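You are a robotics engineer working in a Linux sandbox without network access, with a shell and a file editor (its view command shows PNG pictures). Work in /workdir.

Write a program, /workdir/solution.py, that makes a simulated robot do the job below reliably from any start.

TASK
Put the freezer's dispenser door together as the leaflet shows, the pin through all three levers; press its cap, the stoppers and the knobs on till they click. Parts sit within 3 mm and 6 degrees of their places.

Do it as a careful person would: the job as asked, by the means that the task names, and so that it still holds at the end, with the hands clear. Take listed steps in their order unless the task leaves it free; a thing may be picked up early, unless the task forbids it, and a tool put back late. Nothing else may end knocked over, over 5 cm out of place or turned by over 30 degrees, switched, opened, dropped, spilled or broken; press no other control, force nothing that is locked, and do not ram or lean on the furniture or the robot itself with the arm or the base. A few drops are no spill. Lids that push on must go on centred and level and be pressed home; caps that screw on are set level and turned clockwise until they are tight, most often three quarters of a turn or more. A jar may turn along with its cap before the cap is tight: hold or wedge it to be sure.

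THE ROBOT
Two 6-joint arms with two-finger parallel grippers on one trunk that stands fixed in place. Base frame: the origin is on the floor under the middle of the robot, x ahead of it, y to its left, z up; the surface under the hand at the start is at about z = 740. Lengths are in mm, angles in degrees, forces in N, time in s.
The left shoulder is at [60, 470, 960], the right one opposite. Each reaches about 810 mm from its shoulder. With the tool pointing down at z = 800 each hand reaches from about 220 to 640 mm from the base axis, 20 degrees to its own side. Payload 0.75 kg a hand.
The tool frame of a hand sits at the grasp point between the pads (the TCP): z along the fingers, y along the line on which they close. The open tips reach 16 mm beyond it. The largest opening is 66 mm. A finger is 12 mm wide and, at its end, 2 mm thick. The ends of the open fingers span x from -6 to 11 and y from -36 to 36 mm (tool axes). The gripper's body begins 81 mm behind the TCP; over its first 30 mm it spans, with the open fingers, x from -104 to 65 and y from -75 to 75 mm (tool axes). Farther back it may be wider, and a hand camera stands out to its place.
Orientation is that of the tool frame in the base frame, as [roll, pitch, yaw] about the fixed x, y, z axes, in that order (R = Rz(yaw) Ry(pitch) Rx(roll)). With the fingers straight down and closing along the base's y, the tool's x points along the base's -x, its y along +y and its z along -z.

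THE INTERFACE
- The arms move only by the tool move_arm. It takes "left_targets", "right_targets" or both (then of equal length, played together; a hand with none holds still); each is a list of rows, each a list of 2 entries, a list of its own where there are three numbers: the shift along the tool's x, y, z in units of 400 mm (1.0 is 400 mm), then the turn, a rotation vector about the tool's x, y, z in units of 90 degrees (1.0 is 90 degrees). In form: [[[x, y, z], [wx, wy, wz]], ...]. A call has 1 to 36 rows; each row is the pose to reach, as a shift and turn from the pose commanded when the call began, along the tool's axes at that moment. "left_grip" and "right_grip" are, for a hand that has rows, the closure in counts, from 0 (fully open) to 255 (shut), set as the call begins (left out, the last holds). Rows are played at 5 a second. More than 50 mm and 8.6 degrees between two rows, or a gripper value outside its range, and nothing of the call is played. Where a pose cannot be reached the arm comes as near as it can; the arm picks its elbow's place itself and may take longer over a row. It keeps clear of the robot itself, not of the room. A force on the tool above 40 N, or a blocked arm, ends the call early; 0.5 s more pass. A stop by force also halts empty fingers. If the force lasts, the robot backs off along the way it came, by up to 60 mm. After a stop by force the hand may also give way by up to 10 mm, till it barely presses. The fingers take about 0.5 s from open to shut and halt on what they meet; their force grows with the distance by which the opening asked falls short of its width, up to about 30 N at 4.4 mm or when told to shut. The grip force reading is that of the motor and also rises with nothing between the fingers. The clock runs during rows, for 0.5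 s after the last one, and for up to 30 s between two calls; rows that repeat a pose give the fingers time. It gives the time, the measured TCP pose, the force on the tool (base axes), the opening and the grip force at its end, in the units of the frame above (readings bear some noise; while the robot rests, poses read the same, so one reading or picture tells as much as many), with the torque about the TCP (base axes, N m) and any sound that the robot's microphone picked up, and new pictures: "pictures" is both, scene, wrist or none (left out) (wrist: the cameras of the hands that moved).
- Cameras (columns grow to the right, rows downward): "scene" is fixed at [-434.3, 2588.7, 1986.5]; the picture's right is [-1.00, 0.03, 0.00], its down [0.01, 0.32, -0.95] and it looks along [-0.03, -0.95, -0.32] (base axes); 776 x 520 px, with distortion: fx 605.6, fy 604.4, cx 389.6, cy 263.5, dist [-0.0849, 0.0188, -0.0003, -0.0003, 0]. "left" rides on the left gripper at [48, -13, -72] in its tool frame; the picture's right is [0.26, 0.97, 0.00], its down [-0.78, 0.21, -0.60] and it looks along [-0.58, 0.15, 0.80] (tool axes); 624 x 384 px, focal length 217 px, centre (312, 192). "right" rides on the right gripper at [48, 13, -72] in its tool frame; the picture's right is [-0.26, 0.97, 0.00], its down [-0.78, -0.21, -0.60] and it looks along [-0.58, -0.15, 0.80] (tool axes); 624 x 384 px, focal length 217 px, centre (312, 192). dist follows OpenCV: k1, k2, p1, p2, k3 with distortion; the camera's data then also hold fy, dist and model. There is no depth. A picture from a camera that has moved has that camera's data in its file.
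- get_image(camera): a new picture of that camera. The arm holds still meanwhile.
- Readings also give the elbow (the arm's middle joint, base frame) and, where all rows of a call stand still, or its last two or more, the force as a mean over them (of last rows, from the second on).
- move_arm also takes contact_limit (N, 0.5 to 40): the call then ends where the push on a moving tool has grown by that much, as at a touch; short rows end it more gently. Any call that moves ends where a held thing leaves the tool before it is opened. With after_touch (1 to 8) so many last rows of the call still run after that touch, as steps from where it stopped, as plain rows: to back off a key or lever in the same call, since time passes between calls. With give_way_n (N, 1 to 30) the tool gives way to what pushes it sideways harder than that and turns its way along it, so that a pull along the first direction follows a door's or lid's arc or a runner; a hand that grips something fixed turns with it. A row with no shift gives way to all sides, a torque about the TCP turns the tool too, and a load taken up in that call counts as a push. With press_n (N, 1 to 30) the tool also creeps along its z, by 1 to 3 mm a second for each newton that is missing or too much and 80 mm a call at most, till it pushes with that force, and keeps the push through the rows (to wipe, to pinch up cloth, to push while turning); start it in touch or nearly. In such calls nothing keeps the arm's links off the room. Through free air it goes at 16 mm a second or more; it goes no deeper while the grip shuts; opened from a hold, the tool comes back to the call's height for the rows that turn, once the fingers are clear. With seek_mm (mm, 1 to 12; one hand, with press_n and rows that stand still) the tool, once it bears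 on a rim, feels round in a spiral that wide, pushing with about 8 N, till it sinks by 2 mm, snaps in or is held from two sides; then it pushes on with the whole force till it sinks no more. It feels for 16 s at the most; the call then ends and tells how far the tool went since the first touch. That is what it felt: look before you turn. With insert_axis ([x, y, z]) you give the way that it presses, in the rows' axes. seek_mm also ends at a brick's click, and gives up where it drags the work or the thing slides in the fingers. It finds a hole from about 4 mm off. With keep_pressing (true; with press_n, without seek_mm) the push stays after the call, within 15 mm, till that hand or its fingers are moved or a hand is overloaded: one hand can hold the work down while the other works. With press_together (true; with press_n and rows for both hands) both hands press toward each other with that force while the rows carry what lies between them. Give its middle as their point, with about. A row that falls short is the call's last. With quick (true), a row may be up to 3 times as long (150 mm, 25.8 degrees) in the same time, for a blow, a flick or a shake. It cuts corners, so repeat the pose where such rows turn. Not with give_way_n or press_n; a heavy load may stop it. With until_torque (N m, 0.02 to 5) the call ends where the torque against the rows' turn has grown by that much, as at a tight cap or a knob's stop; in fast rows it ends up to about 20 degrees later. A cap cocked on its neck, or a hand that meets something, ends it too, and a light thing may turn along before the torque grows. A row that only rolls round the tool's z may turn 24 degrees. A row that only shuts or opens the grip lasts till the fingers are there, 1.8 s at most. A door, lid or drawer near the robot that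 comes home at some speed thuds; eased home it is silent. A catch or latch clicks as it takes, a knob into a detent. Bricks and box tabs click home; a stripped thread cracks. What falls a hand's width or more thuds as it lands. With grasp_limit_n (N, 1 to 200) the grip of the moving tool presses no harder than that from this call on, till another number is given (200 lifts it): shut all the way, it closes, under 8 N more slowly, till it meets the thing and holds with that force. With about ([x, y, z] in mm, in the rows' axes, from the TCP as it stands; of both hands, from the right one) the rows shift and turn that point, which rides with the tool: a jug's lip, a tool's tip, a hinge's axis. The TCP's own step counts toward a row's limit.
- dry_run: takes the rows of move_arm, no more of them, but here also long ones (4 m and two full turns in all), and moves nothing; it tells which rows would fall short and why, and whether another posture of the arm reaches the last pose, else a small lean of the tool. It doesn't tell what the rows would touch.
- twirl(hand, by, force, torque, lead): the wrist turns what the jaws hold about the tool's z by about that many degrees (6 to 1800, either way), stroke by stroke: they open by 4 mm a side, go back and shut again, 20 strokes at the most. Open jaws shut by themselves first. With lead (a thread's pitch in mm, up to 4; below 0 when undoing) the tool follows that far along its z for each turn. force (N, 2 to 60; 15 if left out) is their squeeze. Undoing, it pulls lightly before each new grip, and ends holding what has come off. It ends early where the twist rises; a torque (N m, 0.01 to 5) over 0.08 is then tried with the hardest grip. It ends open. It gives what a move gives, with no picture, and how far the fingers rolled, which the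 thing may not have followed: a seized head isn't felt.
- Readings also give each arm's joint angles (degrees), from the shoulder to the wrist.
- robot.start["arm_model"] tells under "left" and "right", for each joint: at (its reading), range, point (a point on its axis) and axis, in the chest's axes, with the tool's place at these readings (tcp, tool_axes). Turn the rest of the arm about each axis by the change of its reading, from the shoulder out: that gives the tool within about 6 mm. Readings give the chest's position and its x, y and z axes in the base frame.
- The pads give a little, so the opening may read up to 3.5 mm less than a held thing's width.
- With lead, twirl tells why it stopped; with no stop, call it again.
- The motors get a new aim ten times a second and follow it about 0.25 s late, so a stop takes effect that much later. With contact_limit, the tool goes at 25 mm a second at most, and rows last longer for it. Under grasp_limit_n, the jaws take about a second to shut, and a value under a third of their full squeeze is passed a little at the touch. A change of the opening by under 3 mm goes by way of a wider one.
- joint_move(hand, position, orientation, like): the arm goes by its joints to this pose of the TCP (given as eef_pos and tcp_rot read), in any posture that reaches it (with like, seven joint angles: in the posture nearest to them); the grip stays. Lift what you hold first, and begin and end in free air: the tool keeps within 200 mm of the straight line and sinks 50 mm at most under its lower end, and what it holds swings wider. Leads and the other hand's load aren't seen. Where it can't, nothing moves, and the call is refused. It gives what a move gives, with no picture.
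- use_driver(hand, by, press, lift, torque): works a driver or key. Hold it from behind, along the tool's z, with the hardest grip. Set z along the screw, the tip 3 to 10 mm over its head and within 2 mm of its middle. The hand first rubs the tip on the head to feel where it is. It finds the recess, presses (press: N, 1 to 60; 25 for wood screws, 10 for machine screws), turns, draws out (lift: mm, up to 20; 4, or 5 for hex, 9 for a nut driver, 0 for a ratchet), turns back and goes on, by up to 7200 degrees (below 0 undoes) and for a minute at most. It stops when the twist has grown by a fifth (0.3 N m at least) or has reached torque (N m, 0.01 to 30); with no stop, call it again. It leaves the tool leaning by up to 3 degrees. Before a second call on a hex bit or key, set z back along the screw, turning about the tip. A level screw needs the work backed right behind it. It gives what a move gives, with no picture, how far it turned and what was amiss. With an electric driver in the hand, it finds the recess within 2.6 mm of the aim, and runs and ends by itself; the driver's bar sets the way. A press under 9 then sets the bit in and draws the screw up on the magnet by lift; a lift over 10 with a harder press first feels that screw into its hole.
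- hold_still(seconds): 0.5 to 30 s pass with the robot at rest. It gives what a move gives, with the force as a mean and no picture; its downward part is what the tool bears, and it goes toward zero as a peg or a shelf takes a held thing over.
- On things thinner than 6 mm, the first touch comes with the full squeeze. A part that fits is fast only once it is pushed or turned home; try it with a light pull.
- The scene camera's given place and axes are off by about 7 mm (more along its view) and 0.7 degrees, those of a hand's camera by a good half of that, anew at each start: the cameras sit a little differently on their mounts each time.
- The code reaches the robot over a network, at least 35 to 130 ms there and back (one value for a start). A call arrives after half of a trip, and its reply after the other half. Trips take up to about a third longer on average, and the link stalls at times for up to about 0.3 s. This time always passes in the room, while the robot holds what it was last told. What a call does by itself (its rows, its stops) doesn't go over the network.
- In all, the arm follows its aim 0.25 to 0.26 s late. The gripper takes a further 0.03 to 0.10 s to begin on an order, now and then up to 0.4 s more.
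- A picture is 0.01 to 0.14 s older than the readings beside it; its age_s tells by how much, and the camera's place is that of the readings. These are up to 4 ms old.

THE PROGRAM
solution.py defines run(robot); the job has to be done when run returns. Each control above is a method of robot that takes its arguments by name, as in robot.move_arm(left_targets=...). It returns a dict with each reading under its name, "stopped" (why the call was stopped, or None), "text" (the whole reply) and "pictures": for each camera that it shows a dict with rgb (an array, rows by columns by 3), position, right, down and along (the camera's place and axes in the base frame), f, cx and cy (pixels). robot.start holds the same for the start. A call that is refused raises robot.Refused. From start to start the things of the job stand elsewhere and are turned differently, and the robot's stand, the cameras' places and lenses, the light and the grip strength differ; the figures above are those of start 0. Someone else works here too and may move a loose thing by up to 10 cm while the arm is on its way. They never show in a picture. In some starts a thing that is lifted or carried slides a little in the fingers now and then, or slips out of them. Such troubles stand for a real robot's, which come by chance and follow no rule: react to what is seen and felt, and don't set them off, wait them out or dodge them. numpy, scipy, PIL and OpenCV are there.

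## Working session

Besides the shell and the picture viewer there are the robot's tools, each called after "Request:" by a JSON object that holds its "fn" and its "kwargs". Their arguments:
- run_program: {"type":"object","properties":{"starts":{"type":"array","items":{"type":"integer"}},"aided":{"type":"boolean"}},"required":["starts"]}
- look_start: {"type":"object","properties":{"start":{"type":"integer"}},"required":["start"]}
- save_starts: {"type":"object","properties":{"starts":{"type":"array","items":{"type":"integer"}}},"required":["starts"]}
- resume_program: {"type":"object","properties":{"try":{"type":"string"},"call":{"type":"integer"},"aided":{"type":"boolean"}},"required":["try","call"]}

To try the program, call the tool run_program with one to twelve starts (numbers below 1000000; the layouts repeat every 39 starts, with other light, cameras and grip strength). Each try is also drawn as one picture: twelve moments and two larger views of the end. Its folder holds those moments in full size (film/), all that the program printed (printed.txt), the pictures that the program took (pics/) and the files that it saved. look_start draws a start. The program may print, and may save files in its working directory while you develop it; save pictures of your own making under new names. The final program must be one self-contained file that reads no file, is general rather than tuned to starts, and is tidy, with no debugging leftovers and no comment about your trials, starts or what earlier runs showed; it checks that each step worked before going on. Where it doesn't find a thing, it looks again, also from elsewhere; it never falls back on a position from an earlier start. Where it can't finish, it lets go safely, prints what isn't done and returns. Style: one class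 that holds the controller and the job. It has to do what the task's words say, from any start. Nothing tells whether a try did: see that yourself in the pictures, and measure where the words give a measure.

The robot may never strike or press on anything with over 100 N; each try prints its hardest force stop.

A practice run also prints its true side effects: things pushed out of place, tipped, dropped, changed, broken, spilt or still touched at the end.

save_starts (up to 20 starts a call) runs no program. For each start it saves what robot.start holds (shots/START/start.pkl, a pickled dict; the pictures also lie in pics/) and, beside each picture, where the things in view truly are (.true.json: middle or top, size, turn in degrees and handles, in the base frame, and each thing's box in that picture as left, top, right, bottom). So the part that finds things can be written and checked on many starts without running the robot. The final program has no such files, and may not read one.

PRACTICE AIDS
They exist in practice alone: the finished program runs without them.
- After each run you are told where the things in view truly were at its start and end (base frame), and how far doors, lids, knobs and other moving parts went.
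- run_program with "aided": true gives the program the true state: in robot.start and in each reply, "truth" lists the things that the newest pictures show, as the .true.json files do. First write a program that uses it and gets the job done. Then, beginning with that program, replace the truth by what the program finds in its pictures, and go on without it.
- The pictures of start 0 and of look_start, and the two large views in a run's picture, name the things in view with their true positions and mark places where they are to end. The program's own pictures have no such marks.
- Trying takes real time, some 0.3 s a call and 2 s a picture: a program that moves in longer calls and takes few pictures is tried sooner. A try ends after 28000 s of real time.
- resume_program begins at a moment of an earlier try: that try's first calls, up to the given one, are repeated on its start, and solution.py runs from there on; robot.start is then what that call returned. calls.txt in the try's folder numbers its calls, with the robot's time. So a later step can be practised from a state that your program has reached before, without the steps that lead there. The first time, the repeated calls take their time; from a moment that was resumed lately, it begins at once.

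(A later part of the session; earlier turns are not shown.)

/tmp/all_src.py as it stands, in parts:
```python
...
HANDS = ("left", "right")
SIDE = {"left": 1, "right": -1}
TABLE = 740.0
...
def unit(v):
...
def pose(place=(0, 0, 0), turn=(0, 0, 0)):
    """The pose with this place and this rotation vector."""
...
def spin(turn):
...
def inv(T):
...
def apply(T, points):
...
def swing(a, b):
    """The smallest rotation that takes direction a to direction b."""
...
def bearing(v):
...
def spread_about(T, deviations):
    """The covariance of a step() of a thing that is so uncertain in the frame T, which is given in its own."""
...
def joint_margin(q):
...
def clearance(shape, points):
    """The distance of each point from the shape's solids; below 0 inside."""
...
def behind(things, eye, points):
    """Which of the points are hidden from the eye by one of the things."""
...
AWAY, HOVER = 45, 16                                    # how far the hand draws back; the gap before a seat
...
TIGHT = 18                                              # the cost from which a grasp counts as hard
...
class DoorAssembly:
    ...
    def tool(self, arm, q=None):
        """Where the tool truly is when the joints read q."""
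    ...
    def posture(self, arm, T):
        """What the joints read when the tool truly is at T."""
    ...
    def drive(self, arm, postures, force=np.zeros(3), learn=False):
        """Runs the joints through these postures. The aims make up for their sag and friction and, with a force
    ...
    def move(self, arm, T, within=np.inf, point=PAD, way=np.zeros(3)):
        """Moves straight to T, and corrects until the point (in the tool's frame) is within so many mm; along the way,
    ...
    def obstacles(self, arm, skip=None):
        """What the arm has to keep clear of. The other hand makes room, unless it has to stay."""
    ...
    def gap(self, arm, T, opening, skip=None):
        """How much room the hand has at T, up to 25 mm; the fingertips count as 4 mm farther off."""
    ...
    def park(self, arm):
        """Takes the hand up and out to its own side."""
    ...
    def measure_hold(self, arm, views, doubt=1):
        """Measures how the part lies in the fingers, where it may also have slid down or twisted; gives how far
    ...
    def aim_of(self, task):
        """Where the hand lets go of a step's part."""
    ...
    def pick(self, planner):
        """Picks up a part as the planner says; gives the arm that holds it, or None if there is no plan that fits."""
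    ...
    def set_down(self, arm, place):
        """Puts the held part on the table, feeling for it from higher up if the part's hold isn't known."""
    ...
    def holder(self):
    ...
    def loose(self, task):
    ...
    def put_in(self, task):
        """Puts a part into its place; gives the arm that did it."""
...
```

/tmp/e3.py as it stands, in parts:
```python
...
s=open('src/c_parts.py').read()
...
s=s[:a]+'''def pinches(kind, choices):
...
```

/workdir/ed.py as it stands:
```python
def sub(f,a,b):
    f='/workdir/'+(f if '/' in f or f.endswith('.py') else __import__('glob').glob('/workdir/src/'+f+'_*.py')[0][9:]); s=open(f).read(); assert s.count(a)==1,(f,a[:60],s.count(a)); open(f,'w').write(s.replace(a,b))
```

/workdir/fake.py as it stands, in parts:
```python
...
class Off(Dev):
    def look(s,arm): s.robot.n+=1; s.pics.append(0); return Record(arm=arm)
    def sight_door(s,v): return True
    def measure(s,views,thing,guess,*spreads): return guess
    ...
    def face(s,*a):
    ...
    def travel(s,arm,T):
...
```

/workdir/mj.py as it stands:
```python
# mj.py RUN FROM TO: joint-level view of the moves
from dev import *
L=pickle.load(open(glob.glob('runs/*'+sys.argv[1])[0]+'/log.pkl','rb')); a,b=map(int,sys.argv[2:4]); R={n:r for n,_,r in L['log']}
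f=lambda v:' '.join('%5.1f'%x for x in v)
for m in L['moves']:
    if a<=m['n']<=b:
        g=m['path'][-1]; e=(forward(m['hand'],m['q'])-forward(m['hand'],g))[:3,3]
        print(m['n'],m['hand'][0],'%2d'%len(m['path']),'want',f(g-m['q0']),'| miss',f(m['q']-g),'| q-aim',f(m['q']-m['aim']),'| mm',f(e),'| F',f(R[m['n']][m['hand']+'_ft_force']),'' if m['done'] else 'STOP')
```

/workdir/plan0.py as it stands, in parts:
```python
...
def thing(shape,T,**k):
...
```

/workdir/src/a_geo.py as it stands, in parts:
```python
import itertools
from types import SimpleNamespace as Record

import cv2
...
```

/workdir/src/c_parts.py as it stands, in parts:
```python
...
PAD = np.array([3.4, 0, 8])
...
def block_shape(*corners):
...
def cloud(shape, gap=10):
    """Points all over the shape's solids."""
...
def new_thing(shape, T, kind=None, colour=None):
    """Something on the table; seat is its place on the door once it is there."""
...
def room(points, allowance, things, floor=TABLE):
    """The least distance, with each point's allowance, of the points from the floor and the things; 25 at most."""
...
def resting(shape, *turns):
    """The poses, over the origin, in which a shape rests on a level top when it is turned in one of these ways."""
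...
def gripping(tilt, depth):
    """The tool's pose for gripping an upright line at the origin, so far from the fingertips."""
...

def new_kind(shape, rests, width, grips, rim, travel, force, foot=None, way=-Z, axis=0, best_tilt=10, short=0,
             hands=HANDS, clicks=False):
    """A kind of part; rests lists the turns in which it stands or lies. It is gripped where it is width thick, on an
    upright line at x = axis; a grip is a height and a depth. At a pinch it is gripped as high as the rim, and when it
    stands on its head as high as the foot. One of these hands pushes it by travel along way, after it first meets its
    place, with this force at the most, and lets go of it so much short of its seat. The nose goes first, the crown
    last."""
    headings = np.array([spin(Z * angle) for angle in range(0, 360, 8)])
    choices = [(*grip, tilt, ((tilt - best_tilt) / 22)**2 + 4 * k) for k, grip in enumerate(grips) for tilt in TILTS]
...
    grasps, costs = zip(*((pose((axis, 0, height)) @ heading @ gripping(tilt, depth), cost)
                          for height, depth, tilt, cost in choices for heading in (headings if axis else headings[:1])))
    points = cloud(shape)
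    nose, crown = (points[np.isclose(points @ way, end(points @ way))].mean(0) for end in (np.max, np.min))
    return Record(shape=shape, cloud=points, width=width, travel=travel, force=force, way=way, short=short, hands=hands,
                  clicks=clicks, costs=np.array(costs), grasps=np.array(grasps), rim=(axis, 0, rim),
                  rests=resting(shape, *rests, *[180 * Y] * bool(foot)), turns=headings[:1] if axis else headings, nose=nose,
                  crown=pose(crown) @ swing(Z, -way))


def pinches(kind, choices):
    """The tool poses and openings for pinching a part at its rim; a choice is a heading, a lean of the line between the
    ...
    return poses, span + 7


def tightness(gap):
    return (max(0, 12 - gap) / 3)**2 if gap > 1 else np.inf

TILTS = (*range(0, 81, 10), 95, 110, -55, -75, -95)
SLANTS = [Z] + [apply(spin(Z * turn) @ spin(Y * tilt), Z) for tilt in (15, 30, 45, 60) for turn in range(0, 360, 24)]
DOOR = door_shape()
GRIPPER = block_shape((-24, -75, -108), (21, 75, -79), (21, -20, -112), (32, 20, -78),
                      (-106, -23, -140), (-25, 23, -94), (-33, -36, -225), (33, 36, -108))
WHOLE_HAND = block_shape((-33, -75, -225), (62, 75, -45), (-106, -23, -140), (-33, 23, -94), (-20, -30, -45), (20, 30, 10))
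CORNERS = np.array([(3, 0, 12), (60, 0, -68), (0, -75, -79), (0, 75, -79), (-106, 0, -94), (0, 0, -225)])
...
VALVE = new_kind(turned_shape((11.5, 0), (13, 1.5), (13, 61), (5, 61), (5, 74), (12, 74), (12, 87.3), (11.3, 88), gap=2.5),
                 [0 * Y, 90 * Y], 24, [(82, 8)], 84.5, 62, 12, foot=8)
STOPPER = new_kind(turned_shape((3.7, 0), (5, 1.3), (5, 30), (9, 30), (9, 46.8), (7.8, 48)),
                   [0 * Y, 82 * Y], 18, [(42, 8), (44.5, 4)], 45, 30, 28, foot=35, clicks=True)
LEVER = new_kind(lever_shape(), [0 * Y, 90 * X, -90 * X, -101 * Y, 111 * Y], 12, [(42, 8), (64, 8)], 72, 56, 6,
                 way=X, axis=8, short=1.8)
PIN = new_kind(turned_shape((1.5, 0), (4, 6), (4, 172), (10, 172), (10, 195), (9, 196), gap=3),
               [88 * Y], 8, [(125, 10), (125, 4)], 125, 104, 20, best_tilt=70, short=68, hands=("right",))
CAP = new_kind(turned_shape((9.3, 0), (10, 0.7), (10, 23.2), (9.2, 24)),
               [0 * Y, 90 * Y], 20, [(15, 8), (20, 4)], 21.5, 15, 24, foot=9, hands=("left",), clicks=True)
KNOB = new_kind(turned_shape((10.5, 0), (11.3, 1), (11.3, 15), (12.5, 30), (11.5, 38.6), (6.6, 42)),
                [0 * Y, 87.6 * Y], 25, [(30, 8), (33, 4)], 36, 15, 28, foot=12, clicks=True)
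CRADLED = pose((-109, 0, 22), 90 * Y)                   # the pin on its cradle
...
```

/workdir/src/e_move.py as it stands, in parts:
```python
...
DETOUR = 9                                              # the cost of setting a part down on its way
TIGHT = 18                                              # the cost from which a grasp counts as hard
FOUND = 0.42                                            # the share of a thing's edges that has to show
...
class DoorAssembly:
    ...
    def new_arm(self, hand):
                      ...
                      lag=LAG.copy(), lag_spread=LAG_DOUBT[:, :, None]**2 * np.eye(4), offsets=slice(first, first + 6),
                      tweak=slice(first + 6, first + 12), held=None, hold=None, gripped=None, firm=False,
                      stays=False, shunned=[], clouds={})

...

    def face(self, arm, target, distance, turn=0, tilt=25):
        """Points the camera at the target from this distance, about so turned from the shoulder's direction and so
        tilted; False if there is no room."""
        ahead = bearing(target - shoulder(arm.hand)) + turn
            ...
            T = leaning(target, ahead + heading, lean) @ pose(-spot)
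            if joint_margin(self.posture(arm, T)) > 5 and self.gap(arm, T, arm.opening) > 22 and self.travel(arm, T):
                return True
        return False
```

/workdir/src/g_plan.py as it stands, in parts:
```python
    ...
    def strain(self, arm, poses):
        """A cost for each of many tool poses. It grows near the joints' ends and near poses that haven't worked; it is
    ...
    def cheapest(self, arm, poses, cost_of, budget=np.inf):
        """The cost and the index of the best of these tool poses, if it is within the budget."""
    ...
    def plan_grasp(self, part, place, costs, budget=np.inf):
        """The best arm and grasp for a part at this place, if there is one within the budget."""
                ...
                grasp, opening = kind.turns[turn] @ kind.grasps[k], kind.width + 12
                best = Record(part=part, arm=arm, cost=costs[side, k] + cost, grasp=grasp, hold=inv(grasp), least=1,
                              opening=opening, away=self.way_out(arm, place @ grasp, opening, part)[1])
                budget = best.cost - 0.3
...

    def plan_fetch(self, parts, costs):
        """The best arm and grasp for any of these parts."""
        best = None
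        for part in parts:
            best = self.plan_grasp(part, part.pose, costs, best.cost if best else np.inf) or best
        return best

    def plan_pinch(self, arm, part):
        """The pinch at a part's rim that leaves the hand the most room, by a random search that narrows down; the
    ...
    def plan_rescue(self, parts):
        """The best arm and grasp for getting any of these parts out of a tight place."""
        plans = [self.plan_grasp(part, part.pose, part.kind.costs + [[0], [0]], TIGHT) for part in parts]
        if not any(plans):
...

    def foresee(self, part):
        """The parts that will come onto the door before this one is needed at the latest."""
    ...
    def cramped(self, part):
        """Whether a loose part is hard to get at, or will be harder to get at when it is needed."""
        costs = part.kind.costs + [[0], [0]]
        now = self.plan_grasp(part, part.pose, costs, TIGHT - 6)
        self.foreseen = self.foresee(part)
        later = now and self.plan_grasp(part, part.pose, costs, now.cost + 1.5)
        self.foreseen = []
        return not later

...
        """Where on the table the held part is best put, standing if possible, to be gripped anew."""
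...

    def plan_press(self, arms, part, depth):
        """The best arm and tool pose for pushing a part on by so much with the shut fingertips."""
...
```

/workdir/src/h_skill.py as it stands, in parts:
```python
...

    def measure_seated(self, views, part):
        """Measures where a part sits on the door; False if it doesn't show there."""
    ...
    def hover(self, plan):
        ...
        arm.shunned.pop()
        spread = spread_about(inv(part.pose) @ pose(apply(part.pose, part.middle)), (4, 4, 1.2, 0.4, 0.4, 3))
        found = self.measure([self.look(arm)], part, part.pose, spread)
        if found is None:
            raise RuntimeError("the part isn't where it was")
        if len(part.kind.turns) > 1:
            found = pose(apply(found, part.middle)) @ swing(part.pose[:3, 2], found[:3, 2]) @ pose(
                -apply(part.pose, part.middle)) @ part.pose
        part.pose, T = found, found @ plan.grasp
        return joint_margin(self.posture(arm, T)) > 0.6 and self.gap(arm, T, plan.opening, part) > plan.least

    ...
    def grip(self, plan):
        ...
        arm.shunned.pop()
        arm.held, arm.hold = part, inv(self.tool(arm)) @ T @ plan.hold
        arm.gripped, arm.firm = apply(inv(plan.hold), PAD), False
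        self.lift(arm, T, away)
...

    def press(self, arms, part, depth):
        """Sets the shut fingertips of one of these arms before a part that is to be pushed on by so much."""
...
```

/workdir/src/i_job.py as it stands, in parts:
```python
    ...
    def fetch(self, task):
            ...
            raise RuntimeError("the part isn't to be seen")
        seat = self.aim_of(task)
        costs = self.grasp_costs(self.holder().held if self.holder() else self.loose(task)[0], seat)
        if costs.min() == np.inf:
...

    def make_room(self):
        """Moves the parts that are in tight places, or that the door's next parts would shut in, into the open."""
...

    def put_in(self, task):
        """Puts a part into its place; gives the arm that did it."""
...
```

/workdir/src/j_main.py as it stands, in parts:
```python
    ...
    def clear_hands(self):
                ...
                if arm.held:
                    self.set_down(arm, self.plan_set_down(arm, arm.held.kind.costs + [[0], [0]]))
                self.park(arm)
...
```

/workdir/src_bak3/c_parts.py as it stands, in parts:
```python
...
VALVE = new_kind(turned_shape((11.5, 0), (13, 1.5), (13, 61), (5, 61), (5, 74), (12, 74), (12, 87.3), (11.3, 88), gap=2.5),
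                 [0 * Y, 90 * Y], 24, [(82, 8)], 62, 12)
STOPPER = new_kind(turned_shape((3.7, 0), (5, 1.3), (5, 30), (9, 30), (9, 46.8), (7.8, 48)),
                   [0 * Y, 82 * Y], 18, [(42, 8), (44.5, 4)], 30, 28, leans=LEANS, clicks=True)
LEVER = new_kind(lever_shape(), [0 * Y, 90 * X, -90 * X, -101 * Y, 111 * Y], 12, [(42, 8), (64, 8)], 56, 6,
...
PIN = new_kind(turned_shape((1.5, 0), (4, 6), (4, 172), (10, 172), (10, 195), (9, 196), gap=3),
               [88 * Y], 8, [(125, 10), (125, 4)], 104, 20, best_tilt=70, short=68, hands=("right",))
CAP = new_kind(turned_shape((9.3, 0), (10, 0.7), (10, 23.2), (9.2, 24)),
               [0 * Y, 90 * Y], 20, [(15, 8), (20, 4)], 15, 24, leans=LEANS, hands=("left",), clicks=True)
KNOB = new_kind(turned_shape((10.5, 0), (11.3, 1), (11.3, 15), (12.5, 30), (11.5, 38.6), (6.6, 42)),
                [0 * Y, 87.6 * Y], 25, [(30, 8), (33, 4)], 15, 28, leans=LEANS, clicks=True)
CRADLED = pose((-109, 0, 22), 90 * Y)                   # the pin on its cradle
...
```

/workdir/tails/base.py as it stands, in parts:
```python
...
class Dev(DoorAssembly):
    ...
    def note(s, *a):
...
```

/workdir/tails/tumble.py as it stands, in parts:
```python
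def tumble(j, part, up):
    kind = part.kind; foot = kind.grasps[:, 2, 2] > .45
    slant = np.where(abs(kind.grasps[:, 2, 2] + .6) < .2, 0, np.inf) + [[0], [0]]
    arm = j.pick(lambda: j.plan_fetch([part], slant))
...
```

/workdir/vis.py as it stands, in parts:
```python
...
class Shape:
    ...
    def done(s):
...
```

```bash
cd /workdir && cp -r src src_bak5 && cat > /tmp/e1.py <<'EOF'
from ed import sub
import re
def cut(f, a, b, new=''):
    import glob
    p=glob.glob('/workdir/src/'+f+'_*.py')[0]; s=open(p).read(); i=s.index(a); k=s.index(b,i); open(p,'w').write(s[:i]+new+s[k:])
cut('c', 'def pinches(kind', 'def tightness')
cut('c', 'SLANTS = ', 'DOOR = door_shape', '''SLANTS = np.array([spin(X * lean) @ spin(Y * -slant) for slant in (25, 40) for lean in range(-30, 31, 15)])
''')
cut('c', 'def new_kind(', 'def tightness', '''def new_kind(shape, rests, width, grips, travel, force, foot=None, way=-Z, axis=0, best_tilt=10, short=0, hands=HANDS,
             clicks=False):
    """A kind of part; rests lists the turns in which it stands or lies. It is gripped where it is width thick, on an
    upright line at x = axis; a grip is a height and a depth. If it can stand on its head, it is then gripped as high as
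    the foot. One of these hands pushes it by travel along way, after it first meets its place, with this force at the
    most, and lets go of it so much short of its seat. The nose goes first, the crown last."""
    headings, points = np.array([spin(Z * angle) for angle in range(0, 360, 8)]), cloud(shape)
    choices = [(*grip, tilt, ((tilt - best_tilt) / 22)**2 + 4 * k) for k, grip in enumerate(grips) for tilt in TILTS]
    choices += [(foot, 8, tilt, 6 + ((tilt - 135) / 8)**2) for tilt in range(120, 171, 10) if foot]
    choices = [(pose((axis, 0, height)) @ heading @ gripping(tilt, depth), cost)
               for height, depth, tilt, cost in choices for heading in (headings if axis else headings[:1])]
    grasps, costs = zip(*(choice for choice in choices if clearance(PALM, apply(inv(choice[0]), points)).min() > 0))
    nose, crown = (points[np.isclose(points @ way, end(points @ way))].mean(0) for end in (np.max, np.min))
    return Record(shape=shape, cloud=points, width=width, travel=travel, force=force, way=way, short=short, hands=hands,
                  clicks=clicks, costs=np.array([costs] * 2), grasps=np.array(grasps), waist=(axis, 0, grips[0][0]),
                  rests=resting(shape, *rests, *[180 * Y] * bool(foot)), turns=headings[:1] if axis else headings,
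                  nose=nose, crown=pose(crown) @ swing(Z, -way))


''')
sub('c', "WHOLE_HAND = block_shape((-33, -75, -225), (62, 75, -45), (-106, -23, -140), (-33, 23, -94), (-20, -30, -45), (20, 30, 10))",
 "PALM = block_shape((-33, -75, -225), (62, 75, -45))\nWHOLE_HAND = block_shape(*PALM.boxes[0][:2], (-106, -23, -140), (-33, 23, -94), (-20, -30, -45), (20, 30, 10))")
sub('c', "[(82, 8)], 84.5, 62", "[(82, 8)], 62")
sub('c', "(44.5, 4)], 45, 30", "(44.5, 4)], 30")
sub('c', "[(42, 8), (64, 8)], 72, 56", "[(42, 8), (64, 8), (84, 6)], 56")
sub('c', "(125, 4)], 125, 104", "(125, 4)], 104")
sub('c', "(20, 4)], 21.5, 15", "(20, 4)], 15")
sub('c', "(33, 4)], 36, 15", "(33, 4)], 15")
cut('g', '    def plan_pinch(', '    def foresee(')
sub('g', '''grasp=grasp, hold=inv(grasp), least=1,
                              opening=opening, away''', '''grasp=grasp, opening=opening,
                              away''')
sub('g', '''    def plan_fetch(self, parts, costs):
        """The best arm and grasp for any of these parts."""
        best = None
        for part in parts:
            best = self.plan_grasp(part, part.pose, costs, best.cost if best else np.inf) or best
''','''    def plan_fetch(self, parts, costs=None, budget=np.inf):
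        """The best arm and grasp for any of these parts."""
        best = None
        for part in parts:
            own = part.kind.costs if costs is None else costs
            best = self.plan_grasp(part, part.pose, own, best.cost if best else budget) or best
''')
sub('g', '''        costs = part.kind.costs + [[0], [0]]
        now = self.plan_grasp(part, part.pose, costs, TIGHT - 6)
        self.foreseen = self.foresee(part)
        later = now and self.plan_grasp(part, part.pose, costs, now.cost + 1.5)
''','''        now = self.plan_fetch([part], budget=EASY)
        self.foreseen = self.foresee(part)
        later = now and self.plan_fetch([part], budget=now.cost + 1.5)
''')
sub('g', '''    def plan_press(self''','''    def goals(self, part):
        """Shifts over the free table that take a part to where a hand gets at it easily, the shortest first."""
        points, others = apply(part.pose, part.kind.cloud), [thing for thing in self.things if thing is not part]
        needed = min(8, room(points, 0, others, 0) - 1)
        for length, heading in itertools.product(range(30, 200, 15), range(0, 360, 15)):
            shift = apply(spin(Z * heading), X * length)
            if (all(room(points + shift * share, 0, others, 0) > needed for share in np.linspace(0, 1, length // 10))
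                    and self.plan_grasp(part, pose(shift) @ part.pose, part.kind.costs, EASY - 3)):
                yield shift

    def plan_poke(self, arm, hold, part, shift):
        """The cost and the first pose of a pin, so held, whose tip is to push a part by the shift."""
        shifts, others = [pose(shift * share) for share in (0, 0.5, 1)], self.obstacles(arm, part)
        slants = pose(poking(part, unit(shift))[0], Z * bearing(shift)) @ SLANTS
        clear = [min(room(apply(by @ P, PIN.cloud), 0, others, 0) for by in shifts) > 10 for P in slants]
        pins = (slants[clear, None] @ PIN.turns).reshape(-1, 4, 4)
        cost, k = self.cheapest(arm, pins @ inv(hold), lambda T: max(
            self.strain(arm, by @ T) + tightness(self.gap(arm, by @ T, PIN.width) - 8) for by in shifts))
        return cost, None if k is None else pins[k]

    def plan_press(self''')
sub('c', '''def tightness''','''def poking(part, way):
    """Where the pin's tip starts to push a part along the way, how far it is from the part there and how far it can
    push before it slides off; a part that stands is pushed at its foot."""
    middle = apply(part.pose, part.kind.waist)
    if abs(part.pose[2, 2]) > 0.9:
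        middle[2] = TABLE + 2.5
    line = middle - np.outer(np.arange(99), way)
    reach = np.flatnonzero(clearance(part.shape, apply(inv(part.pose), line)) < 2).max()
    return line[reach] - way * 6, 6, min(20, 1.5 * reach)


def tightness''')
sub('e', "TIGHT = 18                                              # the cost from which a grasp counts as hard", "EASY, TIGHT = 12, 16                                    # costs up to which a grasp counts as easy, and as safe")
sub('e', '''    def face(self, arm, target, distance, turn=0, tilt=25):
        """Points the camera at the target from this distance, about so turned from the shoulder's direction and so
        tilted; False if there is no room."""''','''    def face(self, arm, target, distance, turn=0, tilt=25, subject=None):
        """Points the camera at the target from this distance, about so turned from the shoulder's direction and so
        tilted; False if there is no room. If the target is on a subject, nothing else may hide it."""''')
sub('e', '''            if joint_margin(self.posture(arm, T)) > 5 and self.gap(arm, T, arm.opening) > 22 and self.travel(arm, T):
''','''            if subject and behind(self.obstacles(arm, subject), (T @ arm.mount)[:3, 3], target[None]).any():
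                continue
            if joint_margin(self.posture(arm, T)) > 5 and self.gap(arm, T, arm.opening) > 22 and self.travel(arm, T):
''')
sub('h', "> plan.least", "> 1")
sub('h', "inv(self.tool(arm)) @ T @ plan.hold", "inv(self.tool(arm)) @ part.pose")
sub('h', "apply(inv(plan.hold), PAD)", "apply(plan.grasp, PAD)")
sub('h', '''        spread = spread_about(inv(part.pose) @ pose(apply(part.pose, part.middle)), (4, 4, 1.2, 0.4, 0.4, 3))
        found = self.measure([self.look(arm)], part, part.pose, spread)
        if found is None:
            raise RuntimeError("the part isn't where it was")
        if len(part.kind.turns) > 1:
            found = pose(apply(found, part.middle)) @ swing(part.pose[:3, 2], found[:3, 2]) @ pose(
                -apply(part.pose, part.middle)) @ part.pose
        part.pose, T = found, found @ plan.grasp
''','''        self.measure_loose([self.look(arm)], part, 4)
        T = part.pose @ plan.grasp
''')
sub('h', '''    def measure_seated(self''','''    def measure_loose(self, views, part, doubt):
        """Measures where a part is on the table, about so many mm from where it was thought to be."""
        middle = apply(part.pose, part.middle)
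        spread = spread_about(inv(part.pose) @ pose(middle), (doubt, doubt, 1.2, 0.4, 0.4, 0.75 * doubt))
        found = self.measure(views, part, part.pose, spread)
        if found is None:
            raise RuntimeError("the part isn't where it was")
        if len(part.kind.turns) > 1:
            found = pose(apply(found, part.middle)) @ swing(part.pose[:3, 2], found[:3, 2]) @ pose(-middle) @ part.pose
        part.pose = found

    def measure_seated(self''')
sub('h', '''    def press(self, arms''','''    def poke(self, arm, part, shift):
        """Pushes a part by the shift with the held pin's tip, in short strokes, while the other hand's camera looks on."""
        other, pin = self.other(arm), self.plan_poke(arm, arm.hold, part, shift)[1]
        if pin is None or not self.travel(arm, pose(Z * HOVER) @ pin @ inv(arm.hold)):
            raise RuntimeError("there is no way to the part")
        goal = apply(part.pose, part.kind.waist) + shift
        with self.foreseeing([new_thing(shape, pose(shift * share) @ pin @ T) for share in (0, 0.5, 1)
                              for shape, T in ((WHOLE_HAND, inv(arm.hold)), (PIN.shape, np.eye(4)))]):
            if not self.face(other, pin[:3, 3] + Z * 3, 240, -30 * SIDE[other.hand], 40, part):
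                raise RuntimeError("the part can't be watched")
        for _ in range(25):
            views = [self.look(other), self.look(arm)]
            self.sight_door(views[0])
            self.measure_loose(views, part, 5)
            rest = (goal - apply(part.pose, part.kind.waist)) * (1, 1, 0)
            if self.measure_hold(arm, views, 2) == np.inf or rest @ unit(shift) < 6:
                break
            way = unit(unit(rest) + unit(shift))
            pin[:3, 3], run_up, stroke = poking(part, way)
            start = pin @ inv(arm.hold)
            end = pose(way * (run_up + stroke)) @ start
            if self.strain(arm, end) == np.inf or self.gap(arm, end, arm.opening) < 4:
                break
            self.move(arm, start, 0.8, arm.hold[:3, 3], way)
            self.drive(arm, self.line(arm, end, 3))
            self.note('POKE', apply(part.pose, part.kind.waist), way, apply(self.tool(arm), arm.hold[:3, 3]) - apply(end, arm.hold[:3, 3]))
            part.pose = pose(way * stroke * 0.8) @ part.pose
            self.move(arm, start)

    def press(self, arms''')
sub('g', '''        self.foreseen = self.foresee(part)
        later = now and self.plan_fetch([part], budget=now.cost + 1.5)
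        self.foreseen = []
        return not later
''','''        with self.foreseeing(self.newcomers(part)):
            return not (now and self.plan_fetch([part], budget=now.cost + 1.5))
''')
sub('g', '''    def foresee(self, part):''','''    @contextmanager
    def foreseeing(self, things):
        """Plans as if these things were there too."""
        self.foreseen = things
        try:
            yield
        finally:
            self.foreseen = []

    def newcomers(self, part):''')
sub('a', "import itertools\n", "import itertools\nfrom contextlib import contextmanager\n")
cut('i', '    def make_room(', '    def put_in(', '''    def put_away(self, arm):
        """Sets the held part down where it is easy to get at."""
        with self.foreseeing(self.newcomers(arm.held)):
            place = self.plan_set_down(arm, arm.held.kind.costs)
        self.set_down(arm, place)

    def poke_out(self, part):
        """Borrows the pin to push a part that no hand can get at into the open; False if that can't be done."""
        pins = [thing for thing in self.things if thing.kind is PIN and thing.seat is None and thing is not part]
        for shift in itertools.islice(self.goals(part), 12 * len(pins)):
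            costs = PIN.costs + [[self.plan_poke(arm, inv(grasp), part, shift)[0] for grasp in PIN.grasps] for arm in self.arms]
            arm = self.pick(lambda: self.plan_fetch(pins, costs, 2 * EASY))
            if arm:
                try:
                    self.poke(arm, part, shift)
                finally:
                    self.park(self.other(arm))
                    if arm.held:
                        self.set_down(arm, arm.taken_from)
                return True
        return False

    def make_room(self):
        """Moves the parts that are in tight places, or that the door's next parts would shut in, into the open."""
        while self.moves_left and not self.holder():
            parts = [part for part in self.things if part.kind and part.seat is None and self.cramped(part)]
            self.moves_left -= bool(parts)
            arm = self.pick(lambda: self.plan_fetch(parts, budget=TIGHT))
            if arm:
                self.put_away(arm)
            elif not any(self.poke_out(part) for part in parts):
                return

''')
sub('i', '''        seat = self.aim_of(task)
        costs = self.grasp_costs''','''        if self.holder() and not any(part is self.holder().held for part in self.loose(task)):
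            self.put_away(self.holder())
        seat = self.aim_of(task)
        costs = self.grasp_costs''')
sub('j', "self.set_down(arm, self.plan_set_down(arm, arm.held.kind.costs + [[0], [0]]))", "self.put_away(arm)")
sub('h', "        arm.gripped, arm.firm = apply(plan.grasp, PAD), False", "        arm.gripped, arm.taken_from, arm.firm = apply(plan.grasp, PAD), part.pose, False")
sub('e', "gripped=None, firm=False,\n                      stays=False,", "gripped=None, taken_from=None,\n                      firm=False, stays=False,")
EOF
python /tmp/e1.py && sed -i 's/ + \[\[0\], \[0\]\]/ + np.zeros((2, 1))/g; s/kind.grasps\[:, 2, 2\] + .6) < .2/kind.grasps[:, 2, 2] + .5) < .05/' tails/tumble.py && grep -n "costs" src/g_plan.py | head -30; export OMP_NUM_THREADS=1; (timeout 560 python fake.py start15 start26 start5 > /tmp/f1.txt 2>&1 & timeout 560 python fake.py start28 start19 t11 > /tmp/f2.txt 2>&1; wait; cat /tmp/f1.txt /tmp/f2.txt)
```

```text
7:        costs = np.full(poses.shape[:-2], np.inf)
12:            costs[above] = np.where(margin > 1, ((14 - margin).clip(0) / 6)**2 + (q[:, 3] / 120)**2 + (q[:, 5] / 170)**2, np.inf)
14:            costs += 6 * (norm(poses[..., :3, 3] - T[:3, 3]) < 15) * ((poses * T)[..., :3, :3].sum((-2, -1)) > 2.85)
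15:        return costs
57:    def grasp_costs(self, part, seat):
61:        return part.kind.costs + np.minimum(straight, (part.kind.costs + straight).min() + DETOUR)
63:    def plan_grasp(self, part, place, costs, budget=np.inf):
67:        bounds = costs + [self.strain(arm, picks).min(1) for arm in self.arms]
72:            cost, turn = self.cheapest(arm, picks[k], lambda T: self.pick_cost(arm, T, part), budget - costs[side, k])
75:                best = Record(part=part, arm=arm, cost=costs[side, k] + cost, grasp=grasp, opening=opening,
80:    def plan_fetch(self, parts, costs=None, budget=np.inf):
84:            own = part.kind.costs if costs is None else costs
108:    def plan_set_down(self, arm, costs, uprightness=(1, 0, -1)):
120:            bounds += self.onward_costs(kind, places, costs)
127:                plan = turn is not None and self.plan_grasp(part, places[k], costs, best[0] - cost - crowd[k])
134:    def onward_costs(self, kind, places, costs):
135:        """For each place, about what it costs at least to take a part on from there."""
136:        onward = np.full(len(places), costs.max())
137:        for side, k in ranked(costs):
138:            if costs[side, k] >= onward.min(initial=np.inf) + 4 or not len(places):
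141:            onward = np.minimum(onward, costs[side, k] + strains.min(1))
151:                    and self.plan_grasp(part, pose(shift) @ part.pose, part.kind.costs, EASY - 3)):
start15 vsR20?!the part can't be watc[-169.  209.] vsR20?!the part can't be watc[106. 276.] vsR20?!the part can't be watc[224. 236.] ssR15?!the part can't be watc[ -46. -179.] ssR15?!the part can't be watc[ -25. -414.] lR18(5.64)?!the part can't be watc[-35. 345.] lR18(5.64)?!the part can't be watc[ 32. 392.] lR18(5.64)?!the part can't be watc[188. 184.] pR18(5.64)?!the part can't be watc[-125. -129.] cL3 kR4 k!no hand can get at the[ 94. -63.] kR1 margin 7.1 64 537s
start28 vL0 vL0 vL1 sR17>L2 s!no hand can get at the[118. -60.] lL0 lL0 lL10>R1 pR5 cL3 kL1 kR2 kR1 margin 4.5 65 414s
start19 vsL13>sR7?!the part can't be watc[-71. 398.] vsR16?!the part can't be watc[109. 193.] vsR4>R0 sL4 sR2 lR0 lL4 lL9>R0 pR4 cL3 kR2 kL8 kR0 margin 6.2 26 124s
```

```bash
cd /workdir; ls; wc -l src/*.py tails/*.py
```

```text
__pycache__
allp.pkl
ba0.pkl
ba0.py
blk.py
blk2.py
blk3.py
build.py
cal.pkl
cal2.pkl
cov.py
crop.py
cs.py
cv.py
cv2_.py
dev.py
df.py
doorfit.pkl
doorfit.py
dp.pkl
dump.py
ed.py
ev.py
fake.py
ff.py
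fingerfit.py
fl.py
fp.pkl
fr.py
ft.py
fv.py
gm.py
hf.py
hg.py
hg2.py
hg3.py
hold.py
hs.py
hs2.py
kin0.py
kin1.py
lag.py
lay.png
lay.py
lb.py
lib.py
m.png
m0.png
m1.png
m2.png
maps
mask_left.png
mask_right.png
mj.py
mont.py
mv.py
mv2.py
p0.txt
p1.txt
partfit.py
pics
plan0.py
plan1.py
plot.py
pt.py
runs
shots
solution.py
src
src_bak1
src_bak2
src_bak3
src_bak4
src_bak5
start0
sv.py
t.py
tab.py
tails
tb.py
v
vis.py
zc.py
   167 src/a_geo.py
   114 src/b_shape.py
   243 src/c_parts.py
   260 src/d_see.py
   316 src/e_move.py
   155 src/f_find.py
   178 src/g_plan.py
   298 src/h_skill.py
   115 src/i_job.py
    49 src/j_main.py
     4 src/z_run.py
   104 tails/base.py
     3 tails/full.py
     2 tails/map.py
    17 tails/probe.py
    10 tails/room.py
    11 tails/survey.py
     5 tails/t1.py
     9 tails/t2.py
     7 tails/t3.py
    21 tails/tumble.py
  2088 total
```

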